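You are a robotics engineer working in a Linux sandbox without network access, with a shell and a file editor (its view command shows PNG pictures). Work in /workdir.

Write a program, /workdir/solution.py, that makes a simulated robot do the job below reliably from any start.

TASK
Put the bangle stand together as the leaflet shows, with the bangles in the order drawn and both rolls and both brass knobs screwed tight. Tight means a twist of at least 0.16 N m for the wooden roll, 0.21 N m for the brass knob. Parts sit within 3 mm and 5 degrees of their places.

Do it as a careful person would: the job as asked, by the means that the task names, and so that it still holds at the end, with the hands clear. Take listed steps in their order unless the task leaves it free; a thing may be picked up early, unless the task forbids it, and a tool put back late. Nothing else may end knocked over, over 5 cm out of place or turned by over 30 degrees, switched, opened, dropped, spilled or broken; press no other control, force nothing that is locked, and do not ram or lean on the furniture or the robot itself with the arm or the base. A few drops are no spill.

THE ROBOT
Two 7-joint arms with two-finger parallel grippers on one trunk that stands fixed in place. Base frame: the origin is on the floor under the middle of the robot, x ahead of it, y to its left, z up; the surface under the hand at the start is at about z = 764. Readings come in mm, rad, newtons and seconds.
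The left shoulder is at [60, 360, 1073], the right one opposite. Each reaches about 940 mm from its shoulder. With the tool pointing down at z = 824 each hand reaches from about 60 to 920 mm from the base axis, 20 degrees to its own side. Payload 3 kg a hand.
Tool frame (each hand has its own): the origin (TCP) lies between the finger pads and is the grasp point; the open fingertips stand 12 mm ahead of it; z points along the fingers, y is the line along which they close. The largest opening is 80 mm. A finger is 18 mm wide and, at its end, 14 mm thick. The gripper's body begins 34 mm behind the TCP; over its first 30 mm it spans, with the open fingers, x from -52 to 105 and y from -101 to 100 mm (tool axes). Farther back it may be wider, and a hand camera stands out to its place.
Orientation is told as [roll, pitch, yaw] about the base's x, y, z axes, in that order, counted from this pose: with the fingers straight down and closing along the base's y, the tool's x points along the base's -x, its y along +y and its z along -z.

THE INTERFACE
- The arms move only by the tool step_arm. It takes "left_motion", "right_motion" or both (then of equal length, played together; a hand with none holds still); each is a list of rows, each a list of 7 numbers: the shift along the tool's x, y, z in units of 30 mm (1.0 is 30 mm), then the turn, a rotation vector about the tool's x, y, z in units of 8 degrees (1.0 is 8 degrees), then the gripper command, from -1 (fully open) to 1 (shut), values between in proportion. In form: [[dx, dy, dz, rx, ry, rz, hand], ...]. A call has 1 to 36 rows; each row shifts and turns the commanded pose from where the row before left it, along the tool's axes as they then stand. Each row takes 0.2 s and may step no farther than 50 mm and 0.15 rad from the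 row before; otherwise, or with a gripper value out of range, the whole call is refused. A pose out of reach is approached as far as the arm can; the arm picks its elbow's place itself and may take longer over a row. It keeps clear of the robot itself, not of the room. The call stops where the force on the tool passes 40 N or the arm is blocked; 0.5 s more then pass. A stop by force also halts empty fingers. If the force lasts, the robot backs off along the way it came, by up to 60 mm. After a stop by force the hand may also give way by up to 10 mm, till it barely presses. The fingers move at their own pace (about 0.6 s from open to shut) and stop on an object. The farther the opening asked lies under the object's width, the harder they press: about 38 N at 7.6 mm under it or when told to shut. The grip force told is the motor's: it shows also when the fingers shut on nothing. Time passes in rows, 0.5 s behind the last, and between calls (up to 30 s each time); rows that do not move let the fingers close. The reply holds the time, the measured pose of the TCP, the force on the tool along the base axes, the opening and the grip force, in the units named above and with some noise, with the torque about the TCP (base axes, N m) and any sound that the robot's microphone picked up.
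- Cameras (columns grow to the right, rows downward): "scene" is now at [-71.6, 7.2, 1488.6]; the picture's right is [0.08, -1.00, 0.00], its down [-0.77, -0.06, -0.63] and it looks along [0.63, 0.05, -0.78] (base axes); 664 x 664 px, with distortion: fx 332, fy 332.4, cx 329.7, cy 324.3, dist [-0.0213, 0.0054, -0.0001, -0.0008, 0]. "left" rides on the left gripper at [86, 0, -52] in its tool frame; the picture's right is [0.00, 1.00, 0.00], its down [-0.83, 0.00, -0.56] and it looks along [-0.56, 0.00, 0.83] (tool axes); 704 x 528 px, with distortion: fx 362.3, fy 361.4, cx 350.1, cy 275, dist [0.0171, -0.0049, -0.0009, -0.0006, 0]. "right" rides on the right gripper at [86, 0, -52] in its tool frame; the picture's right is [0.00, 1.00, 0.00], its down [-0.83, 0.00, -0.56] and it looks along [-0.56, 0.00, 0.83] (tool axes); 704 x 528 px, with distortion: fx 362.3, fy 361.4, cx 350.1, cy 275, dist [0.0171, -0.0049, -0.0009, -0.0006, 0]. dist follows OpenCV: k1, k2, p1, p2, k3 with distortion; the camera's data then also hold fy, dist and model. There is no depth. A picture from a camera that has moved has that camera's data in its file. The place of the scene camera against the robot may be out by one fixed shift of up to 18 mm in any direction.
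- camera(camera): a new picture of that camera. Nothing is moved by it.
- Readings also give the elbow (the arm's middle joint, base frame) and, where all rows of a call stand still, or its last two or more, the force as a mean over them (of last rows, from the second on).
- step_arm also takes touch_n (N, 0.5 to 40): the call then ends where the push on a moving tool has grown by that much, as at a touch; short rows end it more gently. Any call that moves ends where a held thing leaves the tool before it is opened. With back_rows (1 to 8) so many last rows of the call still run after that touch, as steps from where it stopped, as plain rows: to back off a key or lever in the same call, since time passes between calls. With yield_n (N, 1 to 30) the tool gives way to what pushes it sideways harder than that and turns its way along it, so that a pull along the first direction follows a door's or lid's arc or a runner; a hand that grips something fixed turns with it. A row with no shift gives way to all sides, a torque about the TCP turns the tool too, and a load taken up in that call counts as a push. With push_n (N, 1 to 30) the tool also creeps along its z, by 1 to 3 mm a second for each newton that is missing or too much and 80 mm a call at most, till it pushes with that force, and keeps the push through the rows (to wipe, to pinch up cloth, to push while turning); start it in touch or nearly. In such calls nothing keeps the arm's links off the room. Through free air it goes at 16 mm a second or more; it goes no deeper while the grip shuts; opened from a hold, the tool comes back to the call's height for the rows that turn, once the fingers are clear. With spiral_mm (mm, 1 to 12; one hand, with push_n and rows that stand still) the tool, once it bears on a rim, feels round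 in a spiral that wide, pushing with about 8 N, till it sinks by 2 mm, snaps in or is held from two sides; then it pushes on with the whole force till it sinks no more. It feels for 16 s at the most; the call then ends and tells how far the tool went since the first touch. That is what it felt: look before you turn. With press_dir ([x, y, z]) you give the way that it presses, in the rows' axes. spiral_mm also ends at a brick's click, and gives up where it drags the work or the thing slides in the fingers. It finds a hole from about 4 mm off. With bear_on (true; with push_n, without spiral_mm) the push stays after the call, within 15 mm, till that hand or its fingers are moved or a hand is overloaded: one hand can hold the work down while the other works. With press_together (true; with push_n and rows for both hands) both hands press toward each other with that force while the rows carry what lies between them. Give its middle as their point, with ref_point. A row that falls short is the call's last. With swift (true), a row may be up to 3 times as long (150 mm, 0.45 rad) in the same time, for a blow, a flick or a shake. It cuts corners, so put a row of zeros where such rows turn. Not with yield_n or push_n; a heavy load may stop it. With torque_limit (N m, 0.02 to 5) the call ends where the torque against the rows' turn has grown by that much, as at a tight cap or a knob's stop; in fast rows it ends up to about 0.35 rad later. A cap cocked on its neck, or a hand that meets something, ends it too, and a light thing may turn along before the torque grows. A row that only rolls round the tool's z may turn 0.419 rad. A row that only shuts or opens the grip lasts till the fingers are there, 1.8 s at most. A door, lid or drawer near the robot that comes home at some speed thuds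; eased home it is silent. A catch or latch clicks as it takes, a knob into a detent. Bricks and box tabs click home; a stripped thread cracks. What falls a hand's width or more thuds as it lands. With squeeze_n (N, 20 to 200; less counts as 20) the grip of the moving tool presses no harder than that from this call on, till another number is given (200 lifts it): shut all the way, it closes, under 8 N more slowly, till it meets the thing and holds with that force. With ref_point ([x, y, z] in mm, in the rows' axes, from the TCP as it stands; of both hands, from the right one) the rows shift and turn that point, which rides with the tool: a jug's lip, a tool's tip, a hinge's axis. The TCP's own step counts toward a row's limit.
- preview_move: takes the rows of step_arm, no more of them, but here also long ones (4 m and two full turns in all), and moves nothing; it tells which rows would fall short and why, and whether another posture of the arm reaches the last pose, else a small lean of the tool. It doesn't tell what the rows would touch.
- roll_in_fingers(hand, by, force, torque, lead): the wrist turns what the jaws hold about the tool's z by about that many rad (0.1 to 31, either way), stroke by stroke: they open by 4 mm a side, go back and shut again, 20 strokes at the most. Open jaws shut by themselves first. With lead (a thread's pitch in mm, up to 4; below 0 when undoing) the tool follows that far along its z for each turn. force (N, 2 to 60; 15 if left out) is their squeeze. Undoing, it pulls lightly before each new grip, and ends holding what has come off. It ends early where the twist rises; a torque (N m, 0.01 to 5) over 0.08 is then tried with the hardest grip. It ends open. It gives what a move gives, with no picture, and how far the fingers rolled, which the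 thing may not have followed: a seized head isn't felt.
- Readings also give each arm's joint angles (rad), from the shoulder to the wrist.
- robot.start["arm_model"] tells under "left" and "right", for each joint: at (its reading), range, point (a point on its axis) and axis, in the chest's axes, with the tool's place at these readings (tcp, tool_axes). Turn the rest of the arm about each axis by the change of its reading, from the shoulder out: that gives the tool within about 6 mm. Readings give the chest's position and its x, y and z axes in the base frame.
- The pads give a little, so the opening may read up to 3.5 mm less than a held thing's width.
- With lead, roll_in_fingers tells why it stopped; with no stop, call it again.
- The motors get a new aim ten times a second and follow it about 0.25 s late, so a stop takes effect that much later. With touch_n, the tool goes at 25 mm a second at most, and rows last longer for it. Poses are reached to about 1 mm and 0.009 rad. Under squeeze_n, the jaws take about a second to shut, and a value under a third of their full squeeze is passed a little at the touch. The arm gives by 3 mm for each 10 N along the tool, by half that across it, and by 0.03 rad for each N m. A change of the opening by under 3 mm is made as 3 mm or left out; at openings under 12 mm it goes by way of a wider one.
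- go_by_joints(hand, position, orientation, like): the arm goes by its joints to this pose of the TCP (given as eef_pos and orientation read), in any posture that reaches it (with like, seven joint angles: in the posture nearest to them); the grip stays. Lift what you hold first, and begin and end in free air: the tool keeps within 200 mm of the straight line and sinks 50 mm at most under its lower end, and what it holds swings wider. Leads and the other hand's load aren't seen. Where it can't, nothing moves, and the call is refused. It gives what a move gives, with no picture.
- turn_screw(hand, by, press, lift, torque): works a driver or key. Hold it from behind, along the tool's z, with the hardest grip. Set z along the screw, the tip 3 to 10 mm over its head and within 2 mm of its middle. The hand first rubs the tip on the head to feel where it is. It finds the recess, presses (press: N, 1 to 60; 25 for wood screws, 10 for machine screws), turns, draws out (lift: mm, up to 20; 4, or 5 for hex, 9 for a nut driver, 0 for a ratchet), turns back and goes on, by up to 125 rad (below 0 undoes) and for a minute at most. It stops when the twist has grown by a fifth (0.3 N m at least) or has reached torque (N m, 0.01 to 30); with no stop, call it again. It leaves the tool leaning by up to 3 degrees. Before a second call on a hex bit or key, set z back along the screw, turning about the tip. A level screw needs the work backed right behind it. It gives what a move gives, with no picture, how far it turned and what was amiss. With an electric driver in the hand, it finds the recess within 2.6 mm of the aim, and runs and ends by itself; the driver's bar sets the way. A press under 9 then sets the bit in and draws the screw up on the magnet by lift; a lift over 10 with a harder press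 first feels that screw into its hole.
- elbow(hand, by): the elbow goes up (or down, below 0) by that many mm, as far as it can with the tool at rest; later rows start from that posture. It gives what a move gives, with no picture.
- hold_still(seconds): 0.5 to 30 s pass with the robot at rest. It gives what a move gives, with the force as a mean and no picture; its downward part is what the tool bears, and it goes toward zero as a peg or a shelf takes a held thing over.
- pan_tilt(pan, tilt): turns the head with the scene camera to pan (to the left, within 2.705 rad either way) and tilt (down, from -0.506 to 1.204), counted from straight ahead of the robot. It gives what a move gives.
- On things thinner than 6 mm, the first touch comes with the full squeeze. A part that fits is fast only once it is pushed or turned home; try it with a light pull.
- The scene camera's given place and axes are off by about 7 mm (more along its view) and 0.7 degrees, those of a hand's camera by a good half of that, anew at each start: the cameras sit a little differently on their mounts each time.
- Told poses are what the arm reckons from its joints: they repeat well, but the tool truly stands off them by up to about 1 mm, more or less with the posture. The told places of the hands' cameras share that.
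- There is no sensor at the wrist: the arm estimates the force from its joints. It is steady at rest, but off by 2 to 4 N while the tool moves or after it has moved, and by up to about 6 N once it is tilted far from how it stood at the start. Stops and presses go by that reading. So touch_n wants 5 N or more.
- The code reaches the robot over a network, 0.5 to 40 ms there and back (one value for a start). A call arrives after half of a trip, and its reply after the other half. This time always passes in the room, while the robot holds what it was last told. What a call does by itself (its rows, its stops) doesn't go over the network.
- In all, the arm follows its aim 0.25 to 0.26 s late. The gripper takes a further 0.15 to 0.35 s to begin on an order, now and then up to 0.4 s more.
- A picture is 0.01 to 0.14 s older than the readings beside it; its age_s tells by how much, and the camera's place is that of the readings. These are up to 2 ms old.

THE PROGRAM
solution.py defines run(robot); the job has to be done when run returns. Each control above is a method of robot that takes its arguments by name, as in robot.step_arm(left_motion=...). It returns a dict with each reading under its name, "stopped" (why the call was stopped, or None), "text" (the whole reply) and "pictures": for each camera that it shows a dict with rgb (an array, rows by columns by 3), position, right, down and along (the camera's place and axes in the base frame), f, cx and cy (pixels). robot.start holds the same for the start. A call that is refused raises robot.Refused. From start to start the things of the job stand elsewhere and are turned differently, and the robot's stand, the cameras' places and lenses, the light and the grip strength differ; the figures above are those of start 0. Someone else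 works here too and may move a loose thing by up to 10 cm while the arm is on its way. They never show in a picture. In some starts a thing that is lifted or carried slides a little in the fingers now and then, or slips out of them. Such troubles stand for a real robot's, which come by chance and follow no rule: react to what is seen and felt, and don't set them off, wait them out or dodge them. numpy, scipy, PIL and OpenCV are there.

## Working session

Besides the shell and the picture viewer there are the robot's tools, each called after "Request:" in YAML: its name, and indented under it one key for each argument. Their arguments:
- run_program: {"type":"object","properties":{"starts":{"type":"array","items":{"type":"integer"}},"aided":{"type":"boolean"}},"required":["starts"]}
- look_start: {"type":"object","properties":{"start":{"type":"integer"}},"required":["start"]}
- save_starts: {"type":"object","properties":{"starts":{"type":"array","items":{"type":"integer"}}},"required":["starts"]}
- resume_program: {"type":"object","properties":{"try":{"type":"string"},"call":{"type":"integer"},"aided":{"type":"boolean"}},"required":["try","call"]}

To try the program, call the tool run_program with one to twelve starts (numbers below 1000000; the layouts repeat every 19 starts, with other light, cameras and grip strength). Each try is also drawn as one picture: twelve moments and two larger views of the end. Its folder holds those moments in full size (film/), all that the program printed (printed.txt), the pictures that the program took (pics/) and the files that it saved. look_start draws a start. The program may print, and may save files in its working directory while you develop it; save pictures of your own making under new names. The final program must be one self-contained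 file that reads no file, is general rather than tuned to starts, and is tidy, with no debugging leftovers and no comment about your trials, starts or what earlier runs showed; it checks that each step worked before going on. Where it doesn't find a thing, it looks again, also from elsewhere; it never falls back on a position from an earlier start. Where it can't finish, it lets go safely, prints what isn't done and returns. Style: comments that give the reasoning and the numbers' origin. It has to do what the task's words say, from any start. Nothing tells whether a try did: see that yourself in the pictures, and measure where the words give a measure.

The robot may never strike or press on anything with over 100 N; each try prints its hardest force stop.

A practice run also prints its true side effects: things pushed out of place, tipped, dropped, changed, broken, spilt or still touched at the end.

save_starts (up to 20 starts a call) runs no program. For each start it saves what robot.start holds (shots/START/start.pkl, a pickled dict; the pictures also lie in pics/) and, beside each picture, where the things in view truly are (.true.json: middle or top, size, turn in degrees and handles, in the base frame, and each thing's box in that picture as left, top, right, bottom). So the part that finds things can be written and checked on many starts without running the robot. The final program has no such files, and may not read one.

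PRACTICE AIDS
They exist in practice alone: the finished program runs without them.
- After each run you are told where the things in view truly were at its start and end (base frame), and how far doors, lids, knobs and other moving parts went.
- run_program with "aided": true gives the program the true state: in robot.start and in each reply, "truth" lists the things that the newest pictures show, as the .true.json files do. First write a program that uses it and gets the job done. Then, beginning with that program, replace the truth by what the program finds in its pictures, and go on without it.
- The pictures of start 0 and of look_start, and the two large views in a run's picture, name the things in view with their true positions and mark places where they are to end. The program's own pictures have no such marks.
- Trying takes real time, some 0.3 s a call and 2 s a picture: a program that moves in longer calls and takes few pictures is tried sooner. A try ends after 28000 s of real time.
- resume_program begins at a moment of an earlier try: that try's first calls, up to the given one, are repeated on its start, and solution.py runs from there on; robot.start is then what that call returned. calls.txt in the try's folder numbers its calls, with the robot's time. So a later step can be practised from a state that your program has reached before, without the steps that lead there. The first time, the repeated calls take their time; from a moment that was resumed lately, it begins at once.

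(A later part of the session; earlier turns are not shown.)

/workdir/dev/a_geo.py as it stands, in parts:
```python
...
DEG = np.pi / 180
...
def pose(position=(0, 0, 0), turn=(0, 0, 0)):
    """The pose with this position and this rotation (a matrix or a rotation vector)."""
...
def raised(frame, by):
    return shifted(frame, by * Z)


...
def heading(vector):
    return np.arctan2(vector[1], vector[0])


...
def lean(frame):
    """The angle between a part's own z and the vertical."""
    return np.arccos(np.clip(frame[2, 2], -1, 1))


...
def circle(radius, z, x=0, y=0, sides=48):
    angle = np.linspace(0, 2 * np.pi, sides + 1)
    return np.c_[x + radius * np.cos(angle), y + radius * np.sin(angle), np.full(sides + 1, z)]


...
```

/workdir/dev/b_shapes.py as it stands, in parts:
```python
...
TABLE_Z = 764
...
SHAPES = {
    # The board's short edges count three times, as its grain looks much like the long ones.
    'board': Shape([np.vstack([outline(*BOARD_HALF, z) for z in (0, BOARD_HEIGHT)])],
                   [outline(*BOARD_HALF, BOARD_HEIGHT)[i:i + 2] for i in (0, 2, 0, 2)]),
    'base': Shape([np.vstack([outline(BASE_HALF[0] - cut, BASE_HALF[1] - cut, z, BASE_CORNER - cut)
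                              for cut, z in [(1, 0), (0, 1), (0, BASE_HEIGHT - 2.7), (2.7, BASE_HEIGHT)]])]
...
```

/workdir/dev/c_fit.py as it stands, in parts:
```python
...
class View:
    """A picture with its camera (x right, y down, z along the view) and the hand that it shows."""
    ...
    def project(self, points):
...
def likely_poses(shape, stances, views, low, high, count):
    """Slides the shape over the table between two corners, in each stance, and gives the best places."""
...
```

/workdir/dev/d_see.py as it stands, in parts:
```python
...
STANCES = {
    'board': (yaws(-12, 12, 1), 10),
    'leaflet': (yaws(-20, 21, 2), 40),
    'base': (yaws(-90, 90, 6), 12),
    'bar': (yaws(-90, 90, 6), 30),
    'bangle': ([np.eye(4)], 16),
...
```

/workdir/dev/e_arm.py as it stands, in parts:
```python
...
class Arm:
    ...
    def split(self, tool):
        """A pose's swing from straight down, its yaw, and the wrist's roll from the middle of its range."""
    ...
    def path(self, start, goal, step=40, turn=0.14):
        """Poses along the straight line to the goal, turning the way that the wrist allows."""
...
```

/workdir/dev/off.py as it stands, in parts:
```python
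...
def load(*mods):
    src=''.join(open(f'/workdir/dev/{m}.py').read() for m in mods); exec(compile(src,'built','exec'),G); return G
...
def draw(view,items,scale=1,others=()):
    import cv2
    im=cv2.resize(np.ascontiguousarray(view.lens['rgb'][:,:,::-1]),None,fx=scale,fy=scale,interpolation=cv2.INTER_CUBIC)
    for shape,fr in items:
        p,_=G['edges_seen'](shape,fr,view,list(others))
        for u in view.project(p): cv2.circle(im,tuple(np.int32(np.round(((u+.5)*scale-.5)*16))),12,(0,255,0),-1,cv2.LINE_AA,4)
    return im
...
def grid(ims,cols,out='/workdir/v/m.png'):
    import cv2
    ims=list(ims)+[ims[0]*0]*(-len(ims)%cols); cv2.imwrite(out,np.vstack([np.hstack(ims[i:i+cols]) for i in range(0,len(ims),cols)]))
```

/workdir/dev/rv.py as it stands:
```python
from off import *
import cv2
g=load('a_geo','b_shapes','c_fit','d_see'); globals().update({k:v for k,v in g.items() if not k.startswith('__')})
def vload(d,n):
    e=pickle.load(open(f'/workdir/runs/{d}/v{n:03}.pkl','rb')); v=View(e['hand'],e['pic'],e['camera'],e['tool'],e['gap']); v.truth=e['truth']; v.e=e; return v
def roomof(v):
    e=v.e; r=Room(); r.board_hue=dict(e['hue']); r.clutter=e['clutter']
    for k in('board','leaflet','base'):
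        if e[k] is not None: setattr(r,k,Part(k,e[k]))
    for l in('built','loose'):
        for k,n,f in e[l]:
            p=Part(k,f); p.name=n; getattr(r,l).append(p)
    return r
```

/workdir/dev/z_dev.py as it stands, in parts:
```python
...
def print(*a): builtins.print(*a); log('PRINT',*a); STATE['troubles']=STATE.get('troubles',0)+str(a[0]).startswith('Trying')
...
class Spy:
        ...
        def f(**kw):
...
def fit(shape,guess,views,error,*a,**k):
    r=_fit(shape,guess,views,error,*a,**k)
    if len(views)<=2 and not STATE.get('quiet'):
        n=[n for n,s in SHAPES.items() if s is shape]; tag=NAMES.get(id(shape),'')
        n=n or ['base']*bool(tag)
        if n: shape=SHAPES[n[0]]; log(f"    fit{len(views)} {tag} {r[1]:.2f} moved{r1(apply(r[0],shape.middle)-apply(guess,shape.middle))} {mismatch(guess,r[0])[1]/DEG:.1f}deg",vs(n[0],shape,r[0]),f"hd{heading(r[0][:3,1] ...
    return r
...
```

```bash
cd /workdir/dev; cat e_arm.py; cat t14.py; cat build.sh
```

```text
# ---------------------------------------------------------------- the arms

DOWN = pose(turn=np.diag([-1, 1, -1]))


def pointing_down(position, yaw=0, pitch=0):
    """A pose of the tool. At yaw 0 its camera is on the robot's side; pitch raises the camera."""
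    return pose(position, yaw * Z) @ pose(turn=pitch * Y) @ DOWN


def ramp(value, start, end):
    """A cost that is 0 up to the start and 1 at the end."""
    return max(0, (value - start) / (end - start)) ** 2


def opening_for(width):
    return min(80, width + 11)


class Trouble(Exception):
    """A step did not work as it should."""


class Arm:
    def __init__(self, robot, name):
        self.robot, self.name = robot, name
        self.side = 1 if name == 'left' else -1
        self.shoulder = np.array([60, 360 * self.side, 1073])
        self.rest = pointing_down((330, 480 * self.side, 1080))
        self.read(robot.start)
        # Rows count from the commanded pose, which is not told; the aim keeps track of it.
        self.aim, self.opening = self.tool, 80
        self.mount = None
        # The part in the fingers, its pose in the tool's frame, and the grip that took it.
        self.held = self.hold = self.taken = None

    def read(self, reply):
        turn = Rotation.from_euler('xyz', reply[f'{self.name}_orientation']).as_matrix()
        self.tool = pose(reply[f'{self.name}_eef_pos'], turn) @ DOWN
        self.gap = reply[f'{self.name}_finger_gap']
        self.squeeze = reply[f'{self.name}_gripper_force']
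        self.torque = reply[f'{self.name}_torque'][2]

    def split(self, tool):
        """A pose's swing from straight down, its yaw, and the wrist's roll from the middle of its range."""
        swing = np.arccos(np.clip(-tool[2, 2], -1, 1)) * unit(np.cross(-Z, tool[:3, 2]))
        yaw = heading(pose(turn=-swing)[:3, :3] @ tool[:3, 1]) - np.pi / 2
        outward = unit((tool[:3, 3] - self.shoulder) * [1, 1, 0])
        # The last joint turns 2.86 rad either way from 45 degrees; a swing to the side uses some of that.
        middle = heading(outward) - self.side * 45 * DEG - 1.2 * swing @ outward
        return swing, middle + wrapped(yaw - middle), wrapped(yaw - middle)

    def upright(self, position, roll):
        """The pose straight down with the wrist rolled that far from the middle of its range."""
        return pointing_down(position, roll - self.split(pointing_down(position))[2])

    def strain(self, tool):
        """How awkward a pose is: 0 is easy, about 1 is near a limit. The lengths are the arm model's."""
        upper, fore, offset, hand = 327, 393, 88, 207
        z = tool[:3, 2]
        reach = tool[:3, 3] - hand * z - self.shoulder
        wrist = reach - offset * unit(reach - (reach @ z) * z)
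        length = np.linalg.norm(wrist)
        if not 220 < length < 713:
            return np.inf
        # With the elbow up the forearm slopes down; the wrist bends back from it by 0.57 rad at most.
        slope = (np.arcsin(-wrist[2] / length) + 12 * DEG
                 + np.arccos((length ** 2 + fore ** 2 - upper ** 2) / (2 * length * fore)))
        back = slope - np.arctan2(-z[2], z @ unit(wrist * [1, 1, 0]))
        roll = abs(self.split(tool)[2])
        if back > 0.5 or roll > 2.7:
            return np.inf
        return ramp(length, 640, 713) + ramp(back, -0.25, 0.4) + ramp(roll, 1.0, 2.7)

    def path(self, start, goal, step=40, turn=0.14):
        """Poses along the straight line to the goal, turning the way that the wrist allows."""
        a, b = [np.r_[tool[:3, 3], swing, yaw] for tool in (start, goal) for swing, yaw, _ in [self.split(tool)]]
        angle = np.hypot(np.linalg.norm((b - a)[3:6]), (b - a)[6])
        # Swing and yaw can add up to a little more than their hypotenuse, so the rows keep a reserve.
        if np.linalg.norm(a[3:6]) + np.linalg.norm(b[3:6]) > 0.1:
            angle *= 1.25
        count = int(max(np.linalg.norm((b - a)[:3]) / step, angle / turn)) + 1
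        return [pose(v[:3], v[3:6]) @ pointing_down((0, 0, 0), v[6]) for v in np.linspace(a, b, count + 1)[1:]]

    def rows(self, poses):
        steps = [inverse(a) @ b for a, b in zip([self.aim, *poses], poses)]
        return {f'{self.name}_motion': [
            np.r_[step[:3, 3] / 30, rotation_vector(step) / (8 * DEG), 1 - self.opening / 40].round(6).tolist()
            for step in steps]}

    def reaches(self, corners):
        """Asks the robot whether the arm can go from where it is through these poses."""
        poses = [each for a, b in zip([self.aim, *corners], corners) for each in self.path(a, b, 500, 0.8)]
        try:
            return 'fall short' not in self.robot.preview_move(**self.rows(poses))['text']
        except self.robot.Refused:
            return False

    def play(self, poses, **options):
        """Moves through the poses, one to a row. Gives the reason if the robot stopped early."""
        for first in range(0, len(poses), 36):
            batch = poses[first:first + 36]
            try:
                reply = self.robot.step_arm(**self.rows(batch), **options)
            except self.robot.Refused as refusal:
                raise Trouble(f'a move was refused ({refusal})')
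            self.read(reply)
            self.aim = self.tool if reply['stopped'] or 'push_n' in options else batch[-1]
            # The squeeze drops for a moment when a part slides; only empty fingers get to the opening asked.
            if self.held and self.gap < self.opening + 2:
                lost, self.held = self.held, None
                raise Trouble(f'the {lost.name} slipped out of the fingers')
            if reply['stopped']:
                return reply['stopped']
        return None

    def go(self, goal):
        """Moves through free air."""
        for _ in range(3):
            stop = self.play(self.path(self.aim, goal, 30 if self.held else 45))
            if stop:
                raise Trouble(f'the {self.name} arm was stopped on its way ({stop})')
            distance, angle = mismatch(self.tool, goal)
            if distance < 2 and angle < 0.015:
                return
            self.aim = self.tool
        if distance > 6 or angle > 0.05:
            raise Trouble(f'the {self.name} arm fell short of a pose')

    def settle(self, goal):
        """Goes to a near pose and adds what is still missing to the aim, as the joints stick by about 1 mm."""
        self.go(goal)
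        for _ in range(4):
            distance, angle = mismatch(self.tool, goal)
            if apart(self.tool, goal) < 0.5 and distance < 1.2 and angle < 0.008:
                return
            # The joints jump a little as they come free, so two thirds of the error are enough.
            missing = inverse(self.tool) @ goal
            self.play(self.path(self.aim, self.aim @ pose(0.65 * missing[:3, 3], 0.65 * rotation_vector(missing))))

    def lower(self, by):
        """Goes straight down, slowly, and stops at a touch. Gives the way that was left."""
        goal = raised(self.aim, -by)
        stop = self.play(self.path(self.aim, goal, 4), touch_n=8)
        return self.tool[2, 3] - goal[2, 3] if stop else 0

    def fingers(self, opening):
        self.opening = opening
        self.play([self.aim])

    def wait(self):
        self.play([self.aim] * 4)

    def holds(self, width):
        return self.squeeze > 4 and -4.5 < self.gap - width < 3

    def grip(self, width):
        """Closes the fingers with their full force; tells whether they have a thing of that width."""
        self.fingers(max(0, width - 12))
        if not self.holds(width):
            self.wait()
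        return self.holds(width)

    def release(self, width):
        self.held = None
        self.fingers(opening_for(width))

    def raise_elbow(self):
        """Over many moves the elbow drifts to the side, until the shoulder's joints run out of range."""
        try:
            self.read(self.robot.elbow(hand=self.name, by=200))
        except self.robot.Refused:
            return
        self.aim = self.tool

    def rolled(self, angle, step):
        """Poses that roll the tool about its own z: clockwise, seen from behind, for an angle above 0."""
        return [self.aim @ pose(turn=each * Z) for each in np.linspace(0, angle, int(abs(angle) / step) + 2)[1:]]

    def look(self):
        """A picture from the hand's camera, taken when the arm has come to rest."""
        self.play([self.aim])
        picture = self.robot.camera(camera=self.name)['pictures'][self.name]
        if self.mount is None:
            mount, score = true_mount(View(self.name, picture, self.tool @ CAMERA_MOUNT, self.tool, self.gap))
            if score < 0.55:
                raise Trouble(f'the {self.name} camera does not make out its fingers')
            self.mount = mount
        return View(self.name, picture, self.tool @ self.mount, self.tool, self.gap)
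# offline planner test with an ideal robot and no pictures
from off import *
g=load('a_geo','b_shapes','c_fit','d_see','e_arm','f_plan','g_job'); globals().update({k:v for k,v in g.items() if not k.startswith('__')})
class Fake:
    class Refused(Exception): pass
    def __init__(s):
        s.T={'left':pointing_down((620,248,1047)),'right':pointing_down((614,-240,1042))}; s.gap={'left':80,'right':80}; s.sq={'left':0,'right':0}; s.n=0; s.rows=0; s.start=s.rep()
    def rep(s,stop=None):
        r={'stopped':stop,'text':'ok'}
        for h,T in s.T.items():
            r[h+'_eef_pos']=T[:3,3]; r[h+'_orientation']=Rotation.from_matrix((T@inverse(DOWN))[:3,:3]).as_euler('xyz'); r[h+'_finger_gap']=s.gap[h]; r[h+'_gripper_force']=s.sq[h]; r[h+'_torque']=[0,0,0]
        return r
    def step_arm(s,**k):
        h='left' if 'left_motion' in k else 'right'; s.n+=1
        assert 1<=len(k[h+'_motion'])<=36
        for r in k[h+'_motion']:
            r=np.array(r); s.rows+=1
            assert np.linalg.norm(r[:3])*30<=50,r
            a=np.linalg.norm(r[3:6])*8*DEG
            assert a<=0.15 or (a<=0.419 and np.abs(r[:5]).max()<1e-9),r
            s.T[h]=s.T[h]@pose(r[:3]*30,r[3:6]*8*DEG); s.gap[h]=(1-r[6])*40
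        return s.rep()
    def elbow(s,**k): return s.rep()
    def preview_move(s,**k): return {'text':'ok'}
def r1(v,n=0): return np.round(np.array(v,float),n).tolist()
def tool_s(arm,T):
    sw,yaw,roll=arm.split(T); return f"{arm.name[0]}{r1(T[:3,3])} sw{r1(sw[:2]/DEG,0)} roll{roll:.1f} st{arm.strain(T):.1f}"
Arm.look=lambda s:None
Arm.holds=lambda s,p:True
_rd=Arm.read
def rd(s,r):
    _rd(s,r)
    if getattr(s,'held',None): s.gap=s.taken.width
Arm.read=rd
Job.inspect=lambda *a:None
Job.see_held=lambda *a:True
Job.see_stand=lambda *a:None
Job.tighten=lambda *a:None
Job.see_pending=lambda *a:np.eye(4)
Job.check_held=lambda *a:None
Job.feel_tip=lambda *a:None
Room.fit_finished=lambda *a:(None,0)
Job.see_seated=lambda *a:np.eye(4)
def survey(j):
    d=pickle.load(open(D+'/room.pk','rb')); r=j.room
    if r.board: raise SystemExit('trouble')
    for a in j.arms: a.go(a.rest)
    r.board,r.leaflet,r.base=[Part(k,d[k]) for k in('board','leaflet','base')]; r.clutter=d['clutter']; j.home=r.base.frame
    for k,n,f in d['loose']:
        p=Part(k,f); p.name=n; r.loose.append(p)
Job.survey=survey
_take=Job.take
def take(j,arm,part,tool):
    grip,tool=tool,tool.tool
    print('  take',part.name,r1(part.middle),f'L{lean(part.frame)/DEG:.0f}',tool_s(arm,tool),grip[2:4],f'cpu{time.process_time()-t0:.0f}'); _take(j,arm,part,grip)
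Job.take=take
_sd=Job.set_down
def sd(j,arm,step,st):
    _sd(j,arm,step,st); p=j.room.loose[-1]; print('    set',r1(p.middle),f'L{lean(p.frame)/DEG:.0f}',tool_s(arm,raised(arm.tool,-HOVER)))
Job.set_down=sd
def sl(j,arm,part,shift):
    print('  slide',r1(part.middle),r1(shift),tool_s(arm,raised(arm.tool,-HOVER)),f'cpu{time.process_time()-t0:.0f}'); part.frame=shifted(part.frame,shift)
Job.slide=sl
_dt=Planner.detour
def dt(p,arm,a,b):
    r=_dt(p,arm,a,b); B=inverse(p.room.base.frame)
    if r: print('    via',p.part.name,[r1((B@t)[:2,3]) for t in (a,*r,b)])
    return r
Planner.detour=dt
for D in sorted(glob.glob('/workdir/runs/01[56]_*'))[int(sys.argv[1]):int(sys.argv[2])]:
    print(D); t0=time.process_time(); f=Fake()
    try: Job(f).run()
    except SystemExit as e: print(e)
    print('calls',f.n,'rows',f.rows,f'cpu {time.process_time()-t0:.0f}',flush=True)
#!/bin/sh
cd /workdir/dev
cat a_geo.py b_shapes.py c_fit.py d_see.py e_arm.py f_plan.py g_job.py "$@" > ../solution.py
python3 -m py_compile ../solution.py && python3 -m pyflakes ../solution.py 2>/dev/null; rm -rf ../__pycache__
```

```bash
cd /workdir/dev; export OMP_NUM_THREADS=1 OPENBLAS_NUM_THREADS=1; cat > /tmp/g1.py <<'E'
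import sys; sys.path.insert(0,'/workdir/dev')
from off import *
import cv2
g=load('a_geo','b_shapes','c_fit','d_see','e_arm','f_plan','g_job'); globals().update({k:v for k,v in g.items() if not k.startswith('__')})
D='/workdir/runs/025_start263'
ims=[]
for n in (69,72,74,76,80):
    e=pickle.load(open(f'{D}/v{n:03}.pkl','rb'))
    print(n,[ (t['name'],t['centre'],t['tilt']) for t in e['truth'] if 'green' in t['name']], [(nn,np.round(f[:3,3],1),round(lean(f)/DEG,1)) for k,nn,f in e['loose'] if 'green' in nn], np.round(e['board'][:3,3],1), heading(e['board'][:3,0])/DEG)
    c=e['clutter']; d=np.linalg.norm(c[:,:2]-(449,-355),axis=1); print('  clutter',len(c),d.min(),(d<130).sum())
for n in (72,76):
    e=pickle.load(open(f'{D}/v{n:03}.pkl','rb')); v=View(e['hand'],e['pic'],e['camera'],e['tool'],e['gap'])
    e2=pickle.load(open(f'{D}/v{n+2:03}.pkl','rb'))
    im=np.ascontiguousarray(v.lens['rgb'][:,:,::-1]); c=e2['clutter']; c=c[c[:,2]<TABLE_Z+12]
    for u in v.project(c): cv2.circle(im,tuple(np.int32(u)),1,(0,0,255),-1)
    ims.append(im)
grid(ims,2)
E
python3 /tmp/g1.py
```

```text
69 [('green bangle', [451.0, -354.0, 780.0], 0)] [('green bangle', array([ 449.4, -354.3,  770.3]), np.float64(2.0))] [579.1  41.1 762.3] -0.08378008576812669
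  clutter 34836 33.015148038438355 896
72 [('green bangle', [451.0, -354.0, 780.0], 0)] [('green bangle', array([ 449.4, -354.3,  770.3]), np.float64(2.0))] [579.1  41.1 762.3] -0.08378008576812669
  clutter 34836 33.015148038438355 896
74 [('green bangle', [451.0, -354.0, 780.0], 0)] [('green bangle', array([ 448. , -358.1,  764.1]), np.float64(0.0))] [579.8  44.6 762.5] -0.08092965442722085
  clutter 16918 33.015148038438355 892
76 [('green bangle', [451.0, -354.0, 780.0], 0)] [('green bangle', array([ 448. , -358.1,  764.1]), np.float64(0.0))] [579.8  44.6 762.5] -0.08092965442722085
  clutter 16918 33.015148038438355 892
80 [('green bangle', [451.0, -354.0, 780.0], 0)] [('green bangle', array([ 447.9, -358.1,  764.2]), np.float64(0.1))] [579.6  46.5 762.6] -0.1326269997827655
  clutter 30610 33.015148038438355 856
```

View /workdir/v/m.png

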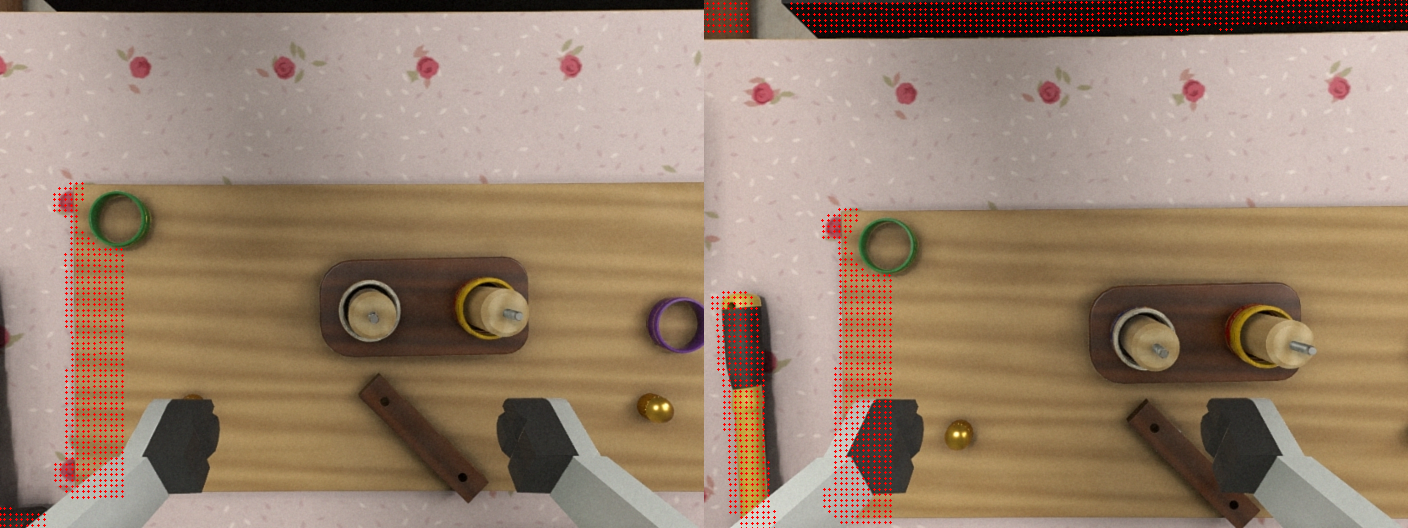

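```bash
cd /workdir/dev; cat c_fit.py; cat b_shapes.py | sed -n 1,81p
```

```text
# ---------------------------------------------------------------- fitting shapes to pictures

# A map of all of the table that the arms reach.
CELL = 2
MAP_CORNER = np.array([140, -720])
MAP_POINTS = np.dstack([*np.mgrid[MAP_CORNER[0]:1200:CELL, MAP_CORNER[1]:720:CELL],
                        np.full((530, 720), TABLE_Z)]).astype(np.float32)


class View:
    """A picture with its camera (x right, y down, z along the view) and the hand that it shows."""

    # Changes of hue count double: shadows and wood grain are mostly changes of brightness.
    OPPONENT = np.float32([[1 / 3, 1 / 3, 1 / 3], [1.5, -1.5, 0], [0, 1.5, -1.5]])

    def __init__(self, hand, picture, camera, tool, gap):
        self.hand, self.lens = hand, picture
        self.camera, self.tool, self.gap = camera, tool, gap
        self.rgb = cv2.GaussianBlur(np.float32(picture['rgb']), (0, 0), 0.7)
        self.tone = cv2.transform(np.log(self.rgb + 12), self.OPPONENT)
        self.fingers = Shape(mirrored(FINGER, gap))
        # What rides with the camera and hides things from it, as (shape, pose, margin).
        self.riding = [(self.fingers, tool, 1.5)]

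    def project(self, points):
        seen = (points - self.camera[:3, 3]) @ self.camera[:3, :3]
        depth = np.maximum(seen[..., 2], 1)
        x, y = np.clip(seen[..., 0] / depth, -3, 3), np.clip(seen[..., 1] / depth, -3, 3)
        k1, k2, p1, p2, _ = self.lens['dist']
        r2 = np.minimum(x * x + y * y, 2.5)
        radial = 1 + k1 * r2 + k2 * r2 * r2
        u = x * radial + 2 * p1 * x * y + p2 * (r2 + 2 * x * x)
        v = y * radial + 2 * p2 * x * y + p1 * (r2 + 2 * y * y)
        return np.stack([self.lens['cx'] + self.lens['f'] * u, self.lens['cy'] + self.lens['fy'] * v], -1)

    def inside(self, pixels, border=4):
        return ((pixels > border) & (pixels < np.array(self.rgb.shape[1::-1]) - 1 - border)).all(-1)

    def open_to(self, points, others):
        """Which points are in the picture and behind none of the others."""
        clear = self.inside(self.project(points))
        for shape, frame, margin in others:
            back = inverse(frame)
            clear &= ~shape.hides(apply(back, points), apply(back, self.camera[:3, 3]), margin)
        return clear

    def from_above(self, image):
        """The image laid on the table's map, and where on the map it shows the table."""
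        pixels = self.project(MAP_POINTS)
        shown = np.ones(self.rgb.shape[:2], np.float32)
        for solid in self.fingers.solids:
            cv2.fillConvexPoly(shown, cv2.convexHull(np.int32(self.project(apply(self.tool, solid)))), 0)
        shown = cv2.erode(shown, np.ones((13, 13)))
        ahead = (MAP_POINTS - self.camera[:3, 3]) @ self.camera[:3, 2] > 0
        # Blur first, as a cell of the map covers several pixels of a close picture.
        blur = 0.4 * CELL * self.lens['f'] / (self.camera[2, 3] - TABLE_Z)
        return (sample(cv2.GaussianBlur(image, (0, 0), blur), pixels),
                ahead & self.inside(pixels) & (sample(shown, pixels) > 0.5))

    def grain(self):
        """For each cell of the map: cosine and sine of twice an edge's direction, and 1 if it is seen."""
        tone, shown = self.from_above(self.tone)
        dx, dy = np.gradient(tone, axis=(0, 1))
        energy = (dx * dx + dy * dy).sum(2) + 0.04 ** 2
        field = np.dstack([(dy * dy - dx * dx).sum(2) / energy, -2 * (dx * dy).sum(2) / energy, np.ones_like(energy)])
        field[[0, -1]] = field[:, [0, -1]] = 0
        return np.float32(cv2.GaussianBlur(field * shown[..., None], (0, 0), 1.0))


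def sample(image, pixels):
    return cv2.remap(image, np.float32(pixels), None, cv2.INTER_LINEAR, borderMode=cv2.BORDER_REPLICATE)


def edges_seen(shape, frame, view, others):
    """Points about 5 pixels apart on the edges that the view should show, and their directions."""
    eye = apply(inverse(frame), view.camera[:3, 3])
    points, directions = shape.edges(eye, 5 * np.linalg.norm(eye - shape.middle) / view.lens['f'])
    points, directions = apply(frame, points), directions @ frame[:3, :3].T
    shown = view.open_to(points, others)
    return points[shown], directions[shown]


def edge_evidence(points, directions, view, pivot, reach):
    """Searches the picture across each edge point, up to the reach (pixels) to either side.

    Gives the offsets and strengths (0 to 1) of the steps found there, and how far each point
    goes across its edge for a small shift and turn of the thing about the pivot.
    """
    pixels = view.project(points)
    flow = view.project(points[:, None] + 0.01 * np.eye(3)) - pixels[:, None]
    tangent = np.einsum('nk,nkj->nj', directions, flow)
    tangent /= np.linalg.norm(tangent, axis=1, keepdims=True) + 1e-12
    normal = tangent[:, ::-1] * [1, -1]
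    by_shift = np.einsum('nkj,nj->nk', flow, normal) / 0.01
    slope = np.c_[by_shift, np.cross(points - pivot, by_shift)]

    offsets = np.arange(-reach - 2, reach + 3.)
    line = pixels[:, None] + offsets[:, None] * normal[:, None]
    tones = [sample(view.tone, line + side * tangent[:, None]) for side in (-2, -1, 0, 1, 2)]
    profile = np.mean(tones, 0)
    step = np.linalg.norm(profile[:, 2:] - profile[:, :-2], axis=2) / 2
    lengthwise = np.linalg.norm(tones[0] + tones[1] - tones[3] - tones[4], axis=2)[:, 2:-2] / 6
    before, here, after = step[:, :-2], step[:, 1:-1], step[:, 2:]
    peak = (here > before) & (here >= after)
    # A step of 3 % a pixel is twice the pictures' grain; an edge that runs aslant is another edge.
    strength = peak * here ** 2 / (here ** 2 + 0.03 ** 2 + 6 * lengthwise ** 2)
    # On a logarithmic scale a blurred edge seems shifted to its dark side; adding the brightness undoes that.
    logs = np.log(step + 1e-4)
    bend = np.maximum(2 * logs[:, 1:-1] - logs[:, :-2] - logs[:, 2:], 0.15)
    between = peak * (logs[:, 2:] - logs[:, :-2] + profile[:, 3:-1, 0] - profile[:, 1:-3, 0]) / (2 * bend)
    best = np.argsort(-strength, axis=1)[:, :max(4, reach)]
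    return np.take_along_axis(offsets[2:-2] + between, best, 1), np.take_along_axis(strength, best, 1), slope


def best_change(offsets, strengths, slope, home, blur, tries):
    """The change of the pose that lays most edge points on steps of the picture.

    The slope is per unit of the expected error, and home is the change back to the expected pose.
    """
    def agreement(changes, width):
        miss = offsets - (changes @ slope.T)[..., None]
        return strengths * np.exp(-0.5 * (miss / width) ** 2)

    def merit(changes, width):
        return agreement(changes, width).max(2).mean(1) - 0.008 * ((changes - home) ** 2).sum(1)

    changes = np.zeros((1, 6))
    if tries:
        drawn = np.vstack([changes, home + np.random.default_rng(0).normal(size=(tries, 6))])
        changes = drawn[np.argsort(-merit(np.float32(drawn), blur))[:12]]
    for width in np.geomspace(blur, 0.8, 10):
        weights = agreement(changes, width)
        weights /= weights.sum(2, keepdims=True) + 0.15
        # Neighbouring points err alike, so about eight of them count as one measurement.
        normal = np.einsum('cn,ni,nj->cij', weights.sum(2), slope, slope) / (8 * width ** 2) + np.eye(6)
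        pull = (weights * offsets).sum(2) @ slope / (8 * width ** 2) + home
        changes = np.linalg.solve(normal, pull[..., None])[..., 0]
    best = changes[np.argmax(merit(changes, 1.0))]
    return best, agreement(best[None], 1.0).max(2)[0]


def fit(shape, guess, views, error, axes=None, others=(), fingers=True):
    """Fits a shape's pose to the views. Gives the pose and the share of its edges that were found.

    The error is that expected of the guess: three shifts and three turns (degrees) along the axes.
    """
    axes = np.eye(3) if axes is None else axes[:3, :3]
    scale = np.kron(np.eye(2), axes) * (np.array(error) * [1, 1, 1, DEG, DEG, DEG])
    frame, total, score = guess, np.zeros(6), 0
    pivot = apply(guess, shape.middle)
    for tries in (1500, 300, 0):
        reach = 4
        seen = [(view, *edges_seen(shape, frame, view, [*others, *view.riding * fingers]))
                for view in views]
        seen = [each for each in seen if len(each[1]) > 8]
        if sum(len(points) for _, points, _ in seen) < 20:
            return frame, 0
        middle = apply(frame, shape.middle)
        if tries:
            spread = max(np.linalg.norm(edge_evidence(p[::4], d[::4], view, middle, 1)[2] @ scale, axis=1).mean()
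                         for view, p, d in seen)
            reach = int(np.clip(2.5 * spread * (1 if tries > 1000 else 0.3), 5, 45))
        found = [edge_evidence(points, directions, view, middle, reach) for view, points, directions in seen]
        offsets, strengths, slope = [np.float32(np.vstack(each)) for each in zip(*found)]
        thin = slice(None, None, 1 + len(slope) // 150 if tries else 1)
        change, agreed = best_change(offsets[thin], strengths[thin], (slope @ scale)[thin], -total,
                                     max(1.2, reach / 8), tries)
        total = total + change
        step = scale @ total
        frame = pose(pivot + step[:3], step[3:]) @ pose(-pivot) @ guess
        score = agreed.mean()
    return frame, score


def likely_poses(shape, stances, views, low, high, count):
    """Slides the shape over the table between two corners, in each stance, and gives the best places."""
    step, tile = 4, 40
    xs, ys = np.arange(low[0], high[0], step), np.arange(low[1], high[1], step)
    sums = np.zeros((len(stances), len(xs), len(ys), 2), np.float32)
    for view, i, j in itertools.product(views, range(0, len(xs), tile), range(0, len(ys), tile)):
        # Within one tile the camera sees nearly the same edges of the shape.
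        eye, x, y = view.camera[:3, 3], xs[i:i + tile], ys[j:j + tile]
        centre = np.array([x.mean(), y.mean(), TABLE_Z + BOARD_HEIGHT / 2])
        if not view.inside(view.project(centre), -150):
            continue
        for total, stance in zip(sums, stances):
            frame = shifted(stance, centre)
            points, directions = shape.edges(apply(inverse(frame), eye), np.ptp(shape.corners, axis=0).max() / 10)
            rays, directions = apply(frame, points) - eye, directions @ frame[:3, :3].T
            rays, directions = rays[rays[:, 2] < -30], directions[rays[:, 2] < -30]
            angle = 2 * heading((directions - rays * directions[:, 2:] / rays[:, 2:]).T)
            stretch = (TABLE_Z - eye[2]) / rays[:, 2:]
            rows, columns = [np.int32((eye[k] + (rays[:, k, None] + line - centre[k]) * stretch - MAP_CORNER[k]) / CELL
                                      + 0.5).clip(0, MAP_POINTS.shape[k] - 1) for k, line in enumerate((x, y))]
            met = view.grain.reshape(-1, 3).take(rows[:, :, None] * MAP_POINTS.shape[1] + columns[:, None], axis=0)
            weights = np.zeros((len(rays), 3, 2), np.float32)
            weights[:, 0, 0], weights[:, 1, 0], weights[:, 2, 1] = np.cos(angle), np.sin(angle), 1
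            total[i:i + tile, j:j + tile] += np.tensordot(met, weights, ([0, 3], [0, 1])) / max(len(rays), 1)
    scores = sums[..., 0] / (sums[..., 1] + 0.5)
    peaks = np.argwhere((scores > 0.05) & (scores == maximum_filter(scores, (3, 7, 7))))
    peaks = peaks[np.argsort(-scores[tuple(peaks.T)])[:count]]
    return [shifted(stances[k], (xs[i], ys[j], 0)) for k, i, j in peaks]


def true_mount(view):
    """The camera's pose on the hand, from where it sees the fingers. Gives it with the fit's score."""
    shape = Shape([], mirrored(FINGER_EDGES, view.gap))
    # The camera may sit up to 7 mm and 0.6 degrees off its drawing.
    frame, _ = max((fit(shape, view.tool @ pose(offset), [view], (2, 2, 2, 0.3, 0.3, 0.3), view.tool, fingers=False)
                    for offset in box(*[(-4, 0, 4)] * 3)), key=lambda result: result[1])
    frame, score = fit(shape, pose(frame[:3, 3], view.tool[:3, :3]), [view], (3, 3, 3, 0.3, 0.3, 0.3), view.tool,
                       fingers=False)
    return inverse(frame) @ view.camera, score


# ---------------------------------------------------------------- the kit and the hand
# All sizes were measured in close pictures. A part's frame lies in the middle of its underside,
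# z up as it sits in the finished stand, y along the base or the bar.

TABLE_Z = 764
BOARD_HALF, BOARD_HEIGHT = (170, 380), 9
BASE_HALF, BASE_CORNER, BASE_HEIGHT = (52, 110), 26, 20
BASE_STUD, STUD_Y, STUD_RADIUS, TIP_RADIUS = 12, 58, 4.1, 3.1
ROLL_RADIUS, ROLL_BODY, ROLL_LENGTH = 21, 66, 89
BANGLE_RADIUS, BANGLE_HEIGHT = 30, 14
BAR_HALF, BAR_HEIGHT = (16, 82), 12
KNOB_RADIUS, KNOB_BAND, KNOB_HEIGHT = 14, 11.3, 21
LEAFLET_SLANT = pose(Z, 27 * DEG * Y)


def stud(z0, z1, y=0):
    return turned([(STUD_RADIUS, z0), (STUD_RADIUS, z1 - 2), (TIP_RADIUS, z1)], y=y, sides=16)


SHAPES = {
    # The board's short edges count three times, as its grain looks much like the long ones.
    'board': Shape([np.vstack([outline(*BOARD_HALF, z) for z in (0, BOARD_HEIGHT)])],
                   [outline(*BOARD_HALF, BOARD_HEIGHT)[i:i + 2] for i in (0, 2, 0, 2)]),
    'base': Shape([np.vstack([outline(BASE_HALF[0] - cut, BASE_HALF[1] - cut, z, BASE_CORNER - cut)
                              for cut, z in [(1, 0), (0, 1), (0, BASE_HEIGHT - 2.7), (2.7, BASE_HEIGHT)]])]
                  + [stud(BASE_HEIGHT, BASE_HEIGHT + BASE_STUD, y) for y in (STUD_Y, -STUD_Y)],
                  [circle(TIP_RADIUS, BASE_HEIGHT + BASE_STUD, y=y) for y in (STUD_Y, -STUD_Y)]),
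    'roll': Shape([turned([(ROLL_RADIUS, 0), (ROLL_RADIUS, ROLL_BODY - 4), (17, ROLL_BODY)]),
                   stud(ROLL_BODY, ROLL_LENGTH)],
                  [circle(ROLL_RADIUS, z) for z in (0, 14, ROLL_BODY - 4)]
                  + [circle(5, 0), circle(17, ROLL_BODY), circle(TIP_RADIUS, ROLL_LENGTH)]),
    'stud': Shape([stud(ROLL_BODY, ROLL_LENGTH)], [circle(TIP_RADIUS, ROLL_LENGTH)]),
    'bangle': Shape([turned([(28.4, 0), (29.3, 0.9), (29.3, BANGLE_HEIGHT - 0.9), (28.4, BANGLE_HEIGHT)])],
                    [circle(26.6, z) for z in (0.4, BANGLE_HEIGHT - 0.4)], bore=(26.6, BANGLE_HEIGHT - 0.4)),
    'bar': Shape([np.vstack([outline(*BAR_HALF, z) for z in (0, BAR_HEIGHT)])],
                 [outline(*BAR_HALF, BAR_HEIGHT)] + [circle(5.2, BAR_HEIGHT, y=y) for y in (STUD_Y, -STUD_Y)]),
    'knob': Shape([turned([(KNOB_RADIUS, 0)] + [(KNOB_RADIUS * np.cos(a), KNOB_BAND + 10 * np.sin(a))
                                                 for a in np.linspace(0, 1.5, 9)], sides=32)],
                  [circle(KNOB_RADIUS, KNOB_BAND), circle(KNOB_RADIUS, 0), circle(4.5, 0)]),
    # The leaflet (A3) leans back by 27 degrees; its lines are the frames of its lower pictures.
    'leaflet': Shape([apply(LEAFLET_SLANT, box((0, 2), (-210, 210), (3, 297)))],
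                     [apply(LEAFLET_SLANT, line) for line in
                      [[(0, y, 10), (0, y, 187)] for y in (-200, -67, 67, 200)]
                      + [[(0, -200, z), (0, 200, z)] for z in (10, 99, 187)]]),
}


@functools.lru_cache
def stand_shape(kinds):
    """Some of base, rolls (the left one first) and bar, on their seats, as one thing."""
    seats = {'base': [(0, 0, 0)], 'roll': [(0, y, BASE_HEIGHT) for y in (STUD_Y, -STUD_Y)],
             'bar': [(0, 0, BASE_HEIGHT + ROLL_BODY)]}
    placed = [(SHAPES[kind], seats[kind].pop(0)) for kind in kinds]
    return Shape([solid + seat for shape, seat in placed for solid in shape.solids],
                 [line + seat for shape, seat in placed for line in shape.lines])


def mirrored(pieces, gap):
    """Both fingers' pieces, given for one finger with y counted from the face of its pad."""
    return [(piece + gap / 2 * Y) * [1, side, 1] for piece in pieces for side in (1, -1)]


FINGER = [box((-9, 9), (0, 14), (-8, 12)),
          np.vstack([box((-9, 9), (6, 16), (-8,)), box((-11, 11), (10, 27), (-37,))])]

# The fingers' sharp edges as the hand's camera sees them, from which its true place is found.
FINGER_EDGES = [np.array(line, float) for line in (
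    [(9, 0, 10.3), (9, 14.45, 10.3), (9, 14.45, -5)], [(9, 9.35, 10.3), (9, 9.35, -5)],
    [(9, 8.2, -5), (-8, 8.2, -5), (-8, 1, -5)], [(9, 16.45, -6), (9, 26.7, -21)])]
CAMERA_MOUNT = pose([86.4, 0, -52.4], -34.25 * DEG * Y) @ pose(turn=90 * DEG * Z)


@functools.lru_cache
def hand_boxes(gap):
    """The corners of boxes round the fingers and, with 3 mm to spare, the body, cable box, camera and wrist."""
    fingers = [box((-9, 9), (0, 14.5), (-8, 12)), box((-10, 10), (2, 21), (-15, -8)), box((-11, 11), (6, 27), (-34, -15))]
    return np.array(mirrored(fingers, gap) + [
        box((-24, 24), (-104, 104), (-108, -31)), box((-55, -21), (-28, 28), (-108, -44)),
        box((21, 111), (-27, 27), (-93, -51)), box((-53, 53), (-53, 53), (-270, -108))])
```

```bash
cd /workdir/dev; export OMP_NUM_THREADS=1 OPENBLAS_NUM_THREADS=1; cat > /tmp/g2.py <<'E'
import sys,glob,pickle,numpy as np
for D in sorted(glob.glob('/workdir/runs/0[12]*')):
    fs=sorted(glob.glob(D+'/v0*.pkl'))
    if len(fs)<5: continue
    e=pickle.load(open(fs[4],'rb')); T=[t for f in fs[:4] for t in pickle.load(open(f,'rb'))['truth'] or [] if 'board' in t['name']]
    if e.get('board') is None or not T: print(D,'none'); continue
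    print(D[-13:],int(D.split('start')[1])%19,np.round(e['board'][:2,3]-T[0]['centre'][:2],1),T[0]['centre'],T[0]['yaw'],T[0]['size'])
E
python3 /tmp/g2.py; cat t18.py t17.py
```

```text
s/010_start95 0 [-2.   0.4] [630.0, 70.0, 768.0] -90.0 [760.0, 340.0, 9.0]
s/010_start96 1 [-0.3 -0.5] [580.0, 20.0, 768.0] -90.0 [760.0, 340.0, 9.0]
s/010_start97 2 [0.2 0.1] [630.0, -30.0, 768.0] -90.0 [760.0, 340.0, 9.0]
s/010_start98 3 [-1.7 -1.1] [580.0, 20.0, 768.0] -90.0 [760.0, 340.0, 9.0]
s/011_start23 4 [-1.7 -1.7] [580.0, -30.0, 768.0] -90.0 [760.0, 340.0, 9.0]
s/011_start26 7 [-1.2 -1.3] [629.0, -72.0, 768.0] -89.0 [760.0, 340.0, 9.0]
s/011_start28 9 [-1.8  0.8] [680.0, 20.0, 768.0] -90.0 [760.0, 340.0, 9.0]
s/011_start33 14 [-0.3  0.8] [630.0, 20.0, 768.0] -90.0 [760.0, 340.0, 9.0]
s/012_start26 7 [-0.8 -2.1] [629.0, -72.0, 768.0] -89.0 [760.0, 340.0, 9.0]
s/013_start26 7 [-0.8 -2.1] [629.0, -72.0, 768.0] -89.0 [760.0, 340.0, 9.0]
s/014_start26 7 [-0.8 -2.1] [629.0, -72.0, 768.0] -89.0 [760.0, 340.0, 9.0]
/017_start210 1 [0.4 0.5] [580.0, 20.0, 768.0] -90.0 [760.0, 340.0, 9.0]
/017_start211 2 [-0.9 -3.1] [630.0, -30.0, 768.0] -90.0 [760.0, 340.0, 9.0]
/017_start212 3 [ 0.3 -0.2] [580.0, 20.0, 768.0] -90.0 [760.0, 340.0, 9.0]
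/017_start213 4 [0.4 0.4] [580.0, -30.0, 768.0] -90.0 [760.0, 340.0, 9.0]
/018_start214 5 [-0.7 -0.6] [680.0, 20.0, 768.0] -90.0 [760.0, 340.0, 9.0]
/018_start219 10 [ 0.4 -1.1] [728.0, -26.0, 768.0] -89.0 [760.0, 340.0, 9.0]
/018_start220 11 [-0.9 -2. ] [727.0, -27.0, 768.0] -89.0 [760.0, 340.0, 9.0]
/018_start222 13 [ 0.  -1.5] [567.0, -134.0, 768.0] -91.0 [760.0, 340.0, 9.0]
/019_start217 8 [ 0.8 -0.3] [730.0, -80.0, 768.0] -90.0 [760.0, 340.0, 9.0]
/019_start218 9 [-0.7  0. ] [680.0, 20.0, 768.0] -90.0 [760.0, 340.0, 9.0]
/019_start224 15 [-0.3  0.1] [580.0, -30.0, 768.0] -90.0 [760.0, 340.0, 9.0]
/019_start227 18 [ 1.3 -0.4] [580.0, 20.0, 768.0] -90.0 [760.0, 340.0, 9.0]
/023_start228 0 [0.1 1. ] [630.0, 70.0, 768.0] -90.0 [760.0, 340.0, 9.0]
/023_start234 6 [-1.8 -0.1] [630.0, 20.0, 768.0] -90.0 [760.0, 340.0, 9.0]
/023_start235 7 [-1.2 -1.2] [629.0, -72.0, 768.0] -89.0 [760.0, 340.0, 9.0]
/023_start239 11 [0.2 0.7] [727.0, -28.0, 768.0] -89.0 [760.0, 340.0, 9.0]
/024_start240 12 [-0.1  0.8] [630.0, -30.0, 768.0] -90.0 [760.0, 340.0, 9.0]
/024_start242 14 [ 0.7 -0.8] [630.0, 20.0, 768.0] -90.0 [760.0, 340.0, 9.0]
/024_start244 16 [ 0.7 -1.4] [580.0, -30.0, 768.0] -90.0 [760.0, 340.0, 9.0]
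/024_start245 17 [0.1 0.6] [680.0, -80.0, 768.0] -90.0 [760.0, 340.0, 9.0]
/025_start250 3 [-0.3 -0.5] [580.0, 20.0, 768.0] -90.0 [760.0, 340.0, 9.0]
/025_start254 7 [ 0.6 -3.1] [629.0, -72.0, 768.0] -89.0 [760.0, 340.0, 9.0]
/025_start263 16 [-0.5 68.6] [580.0, -30.0, 768.0] -90.0 [760.0, 340.0, 9.0]
/025_start264 17 [-0.9 -0.6] [680.0, -80.0, 768.0] -90.0 [760.0, 340.0, 9.0]
# offline: redo the first survey of survey-only runs; print errors, save room.pk
from rv import *
for D in sorted(glob.glob('/workdir/runs/01[56789]_*')+glob.glob('/workdir/runs/02[34]_*'))[int(sys.argv[1])::2]:
    d=os.path.basename(D); V=[vload(d,n) for n in range(1,5)]; room=Room(); t0=time.time(); ok=room.take_in(V); TT=[t for v in V for t in v.truth or []]; o=[]
    for p in room.things():
        c=apply(p.frame,[96.5,0,0] if p.kind=='leaflet' else p.shape.middle); t=min([t for t in TT if t['name'].endswith(p.name)],key=lambda t:np.linalg.norm(c[:2]-t['centre'][:2]))
        e=np.linalg.norm(c[:2]-t['centre'][:2]); dz=c[2]-t['centre'][2]
        if p.kind!='leaflet' and (e>2.5 or abs(dz)>2.5 or abs(lean(p.frame)/DEG-t['tilt'])>2.5 or t['tilt']%90): o.append(f"{p.name[:4]} e{e:.0f} dz{dz:.0f} L{lean(p.frame)/DEG:.0f}/{t['tilt']}")
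    print(d[-3:],ok,len(room.loose),f'{time.time()-t0:.0f}s',' | '.join(o),flush=True)
# offline: is there a first plan for parts that were moved at random by up to 10 cm?
import sys; sys.path.insert(0,'/workdir/dev')
src=open('/workdir/dev/t14.py').read().split('for D in sorted')[0]; exec(src)
Job.take=_take; Job.set_down=_sd
def room(DD,nbuilt):
    global D
    D=DD; j=Job(Fake()); j.survey(); r=j.room
    for st in steps_of_leaflet()[:nbuilt]:
        p=min([p for p in r.loose if p.name==st.name],key=lambda p:p.middle[1]*-np.sign(st.seat[1,3])); r.loose.remove(p); p.frame=r.base.frame@st.seat; r.built.append(p)
    return j
if __name__=='__main__':
  rng=np.random.default_rng(int(sys.argv[1])); T=time.time(); DS=sorted(glob.glob('/workdir/runs/01[56]_*')); out=[]
  while time.time()-T<float(sys.argv[2]):
    DD=DS[rng.integers(19)]; n=int(rng.choice([0,1,1,2,3,5,6,7,8,8,9,10])); j=room(DD,n); r=j.room; st=steps_of_leaflet()[n]
    p=min([p for p in r.loose if p.name==st.name],key=lambda p:p.middle[1]*-np.sign(st.seat[1,3]))
    if st.name in('roll','knob'):
        for q in [q for q in r.loose if q.name==st.name and q is not p]: q.name='other'
    f0=p.frame; tree=cKDTree(r.obstacles(p))
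    for _ in range(200):
        a=rng.uniform(0,6.3); p.frame=spun(shifted(f0,rng.uniform(50,100)*np.array([np.cos(a),np.sin(a),0])),rng.uniform(-.5,.5)); p.frame=r.rests(p)[-1]
        if tree.query(p.cloud)[0].min()>10 and r.board.covers(p.middle) and p.middle[0]<900: break
    else: continue
    t0=time.time(); k=None
    for k,pl in enumerate(j.plans(st,[])):
        if pl: break
    res='NONE' if not pl else 'other' if pl.part is not p else k
    print(DD[-3:],st.name[-6:],res,r1(p.middle),f'{time.time()-t0:.0f}s',flush=True)
    if not pl: out.append((DD,n,p.frame)); pickle.dump(out,open(f'/tmp/none{sys.argv[1]}.pk','wb'))
```

```bash
cd /workdir/dev; export OMP_NUM_THREADS=1 OPENBLAS_NUM_THREADS=1; cat rv.py; cat > /tmp/g3.py <<'E'
import sys; sys.path.insert(0,'/workdir/dev')
from rv import *
V=[vload('025_start263',n) for n in range(1,5)]
st,count=STANCES['board']
for gs in likely_poses(SHAPES['board'],st,V,(380,-350),(950,350),20):
    f,s=fit(SHAPES['board'],raised(gs,TABLE_Z),V,(7,7,.7,.3,.3,1.5)); print(np.round(gs[:2,3]),np.round(f[:3,3],1),round(s,2))
print(fit(SHAPES['board'],pose((580,-30,764)),V,(7,7,.7,.3,.3,1.5)))
grid([cv2.resize(draw(v,[(SHAPES['board'],pose((580,-30,764)))]),None,fx=.8,fy=.8) for v in V],2)
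E
python3 /tmp/g3.py
```

```text
from off import *
import cv2
g=load('a_geo','b_shapes','c_fit','d_see'); globals().update({k:v for k,v in g.items() if not k.startswith('__')})
def vload(d,n):
    e=pickle.load(open(f'/workdir/runs/{d}/v{n:03}.pkl','rb')); v=View(e['hand'],e['pic'],e['camera'],e['tool'],e['gap']); v.truth=e['truth']; v.e=e; return v
def roomof(v):
    e=v.e; r=Room(); r.board_hue=dict(e['hue']); r.clutter=e['clutter']
    for k in('board','leaflet','base'):
        if e[k] is not None: setattr(r,k,Part(k,e[k]))
    for l in('built','loose'):
        for k,n,f in e[l]:
            p=Part(k,f); p.name=n; getattr(r,l).append(p)
    return r
[580. -26.] [579.  -32.5 763.2] 0.61
[ 580. -102.] [ 579.2 -104.6  762.9] 0.42
[580.  82.] [579.5  83.8 762.6] 0.6
[580. 118.] [579.6 116.7 762.7] 0.6
[580.  34.] [579.5  38.6 762.5] 0.61
[920. -30.] [921.5 -31.9 764.8] 0.4
[920. -14.] [921.6 -11.  764.6] 0.4
[ 580. -174.] [ 578.8 -176.5  763. ] 0.38
[920.  22.] [922.   23.2 763.9] 0.36
[ 920. -102.] [ 921.3 -100.6  764.8] 0.33
[ 580. -198.] [ 578.8 -204.   762.8] 0.41
[772. -38.] [767.8 -33.8 762.9] 0.22
[ 580. -250.] [ 578.9 -252.1  762.8] 0.34
[ 580. -134.] [ 578.9 -132.   762.8] 0.41
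[660. -34.] [661.7 -34.1 764.6] 0.33
[920. -74.] [921.4 -75.7 764.7] 0.35
[580. 198.] [580.  197.6 762.8] 0.35
[432. -22.] [431.  -23.5 764.1] 0.16
[424.  38.] [425.3  33.5 764.3] 0.29
[432.  42.] [425.6  45.  764. ] 0.33
(array([[ 9.99971628e-01,  1.86530329e-03,  7.29823278e-03,
         5.79407370e+02],
       [-1.85511662e-03,  9.99997296e-01, -1.40229261e-03,
        -2.78243194e+01],
       [-7.30082875e-03,  1.38871375e-03,  9.99972384e-01,
         7.63641554e+02],
       [ 0.00000000e+00,  0.00000000e+00,  0.00000000e+00,
         1.00000000e+00]]), np.float64(0.618240608875689))
```

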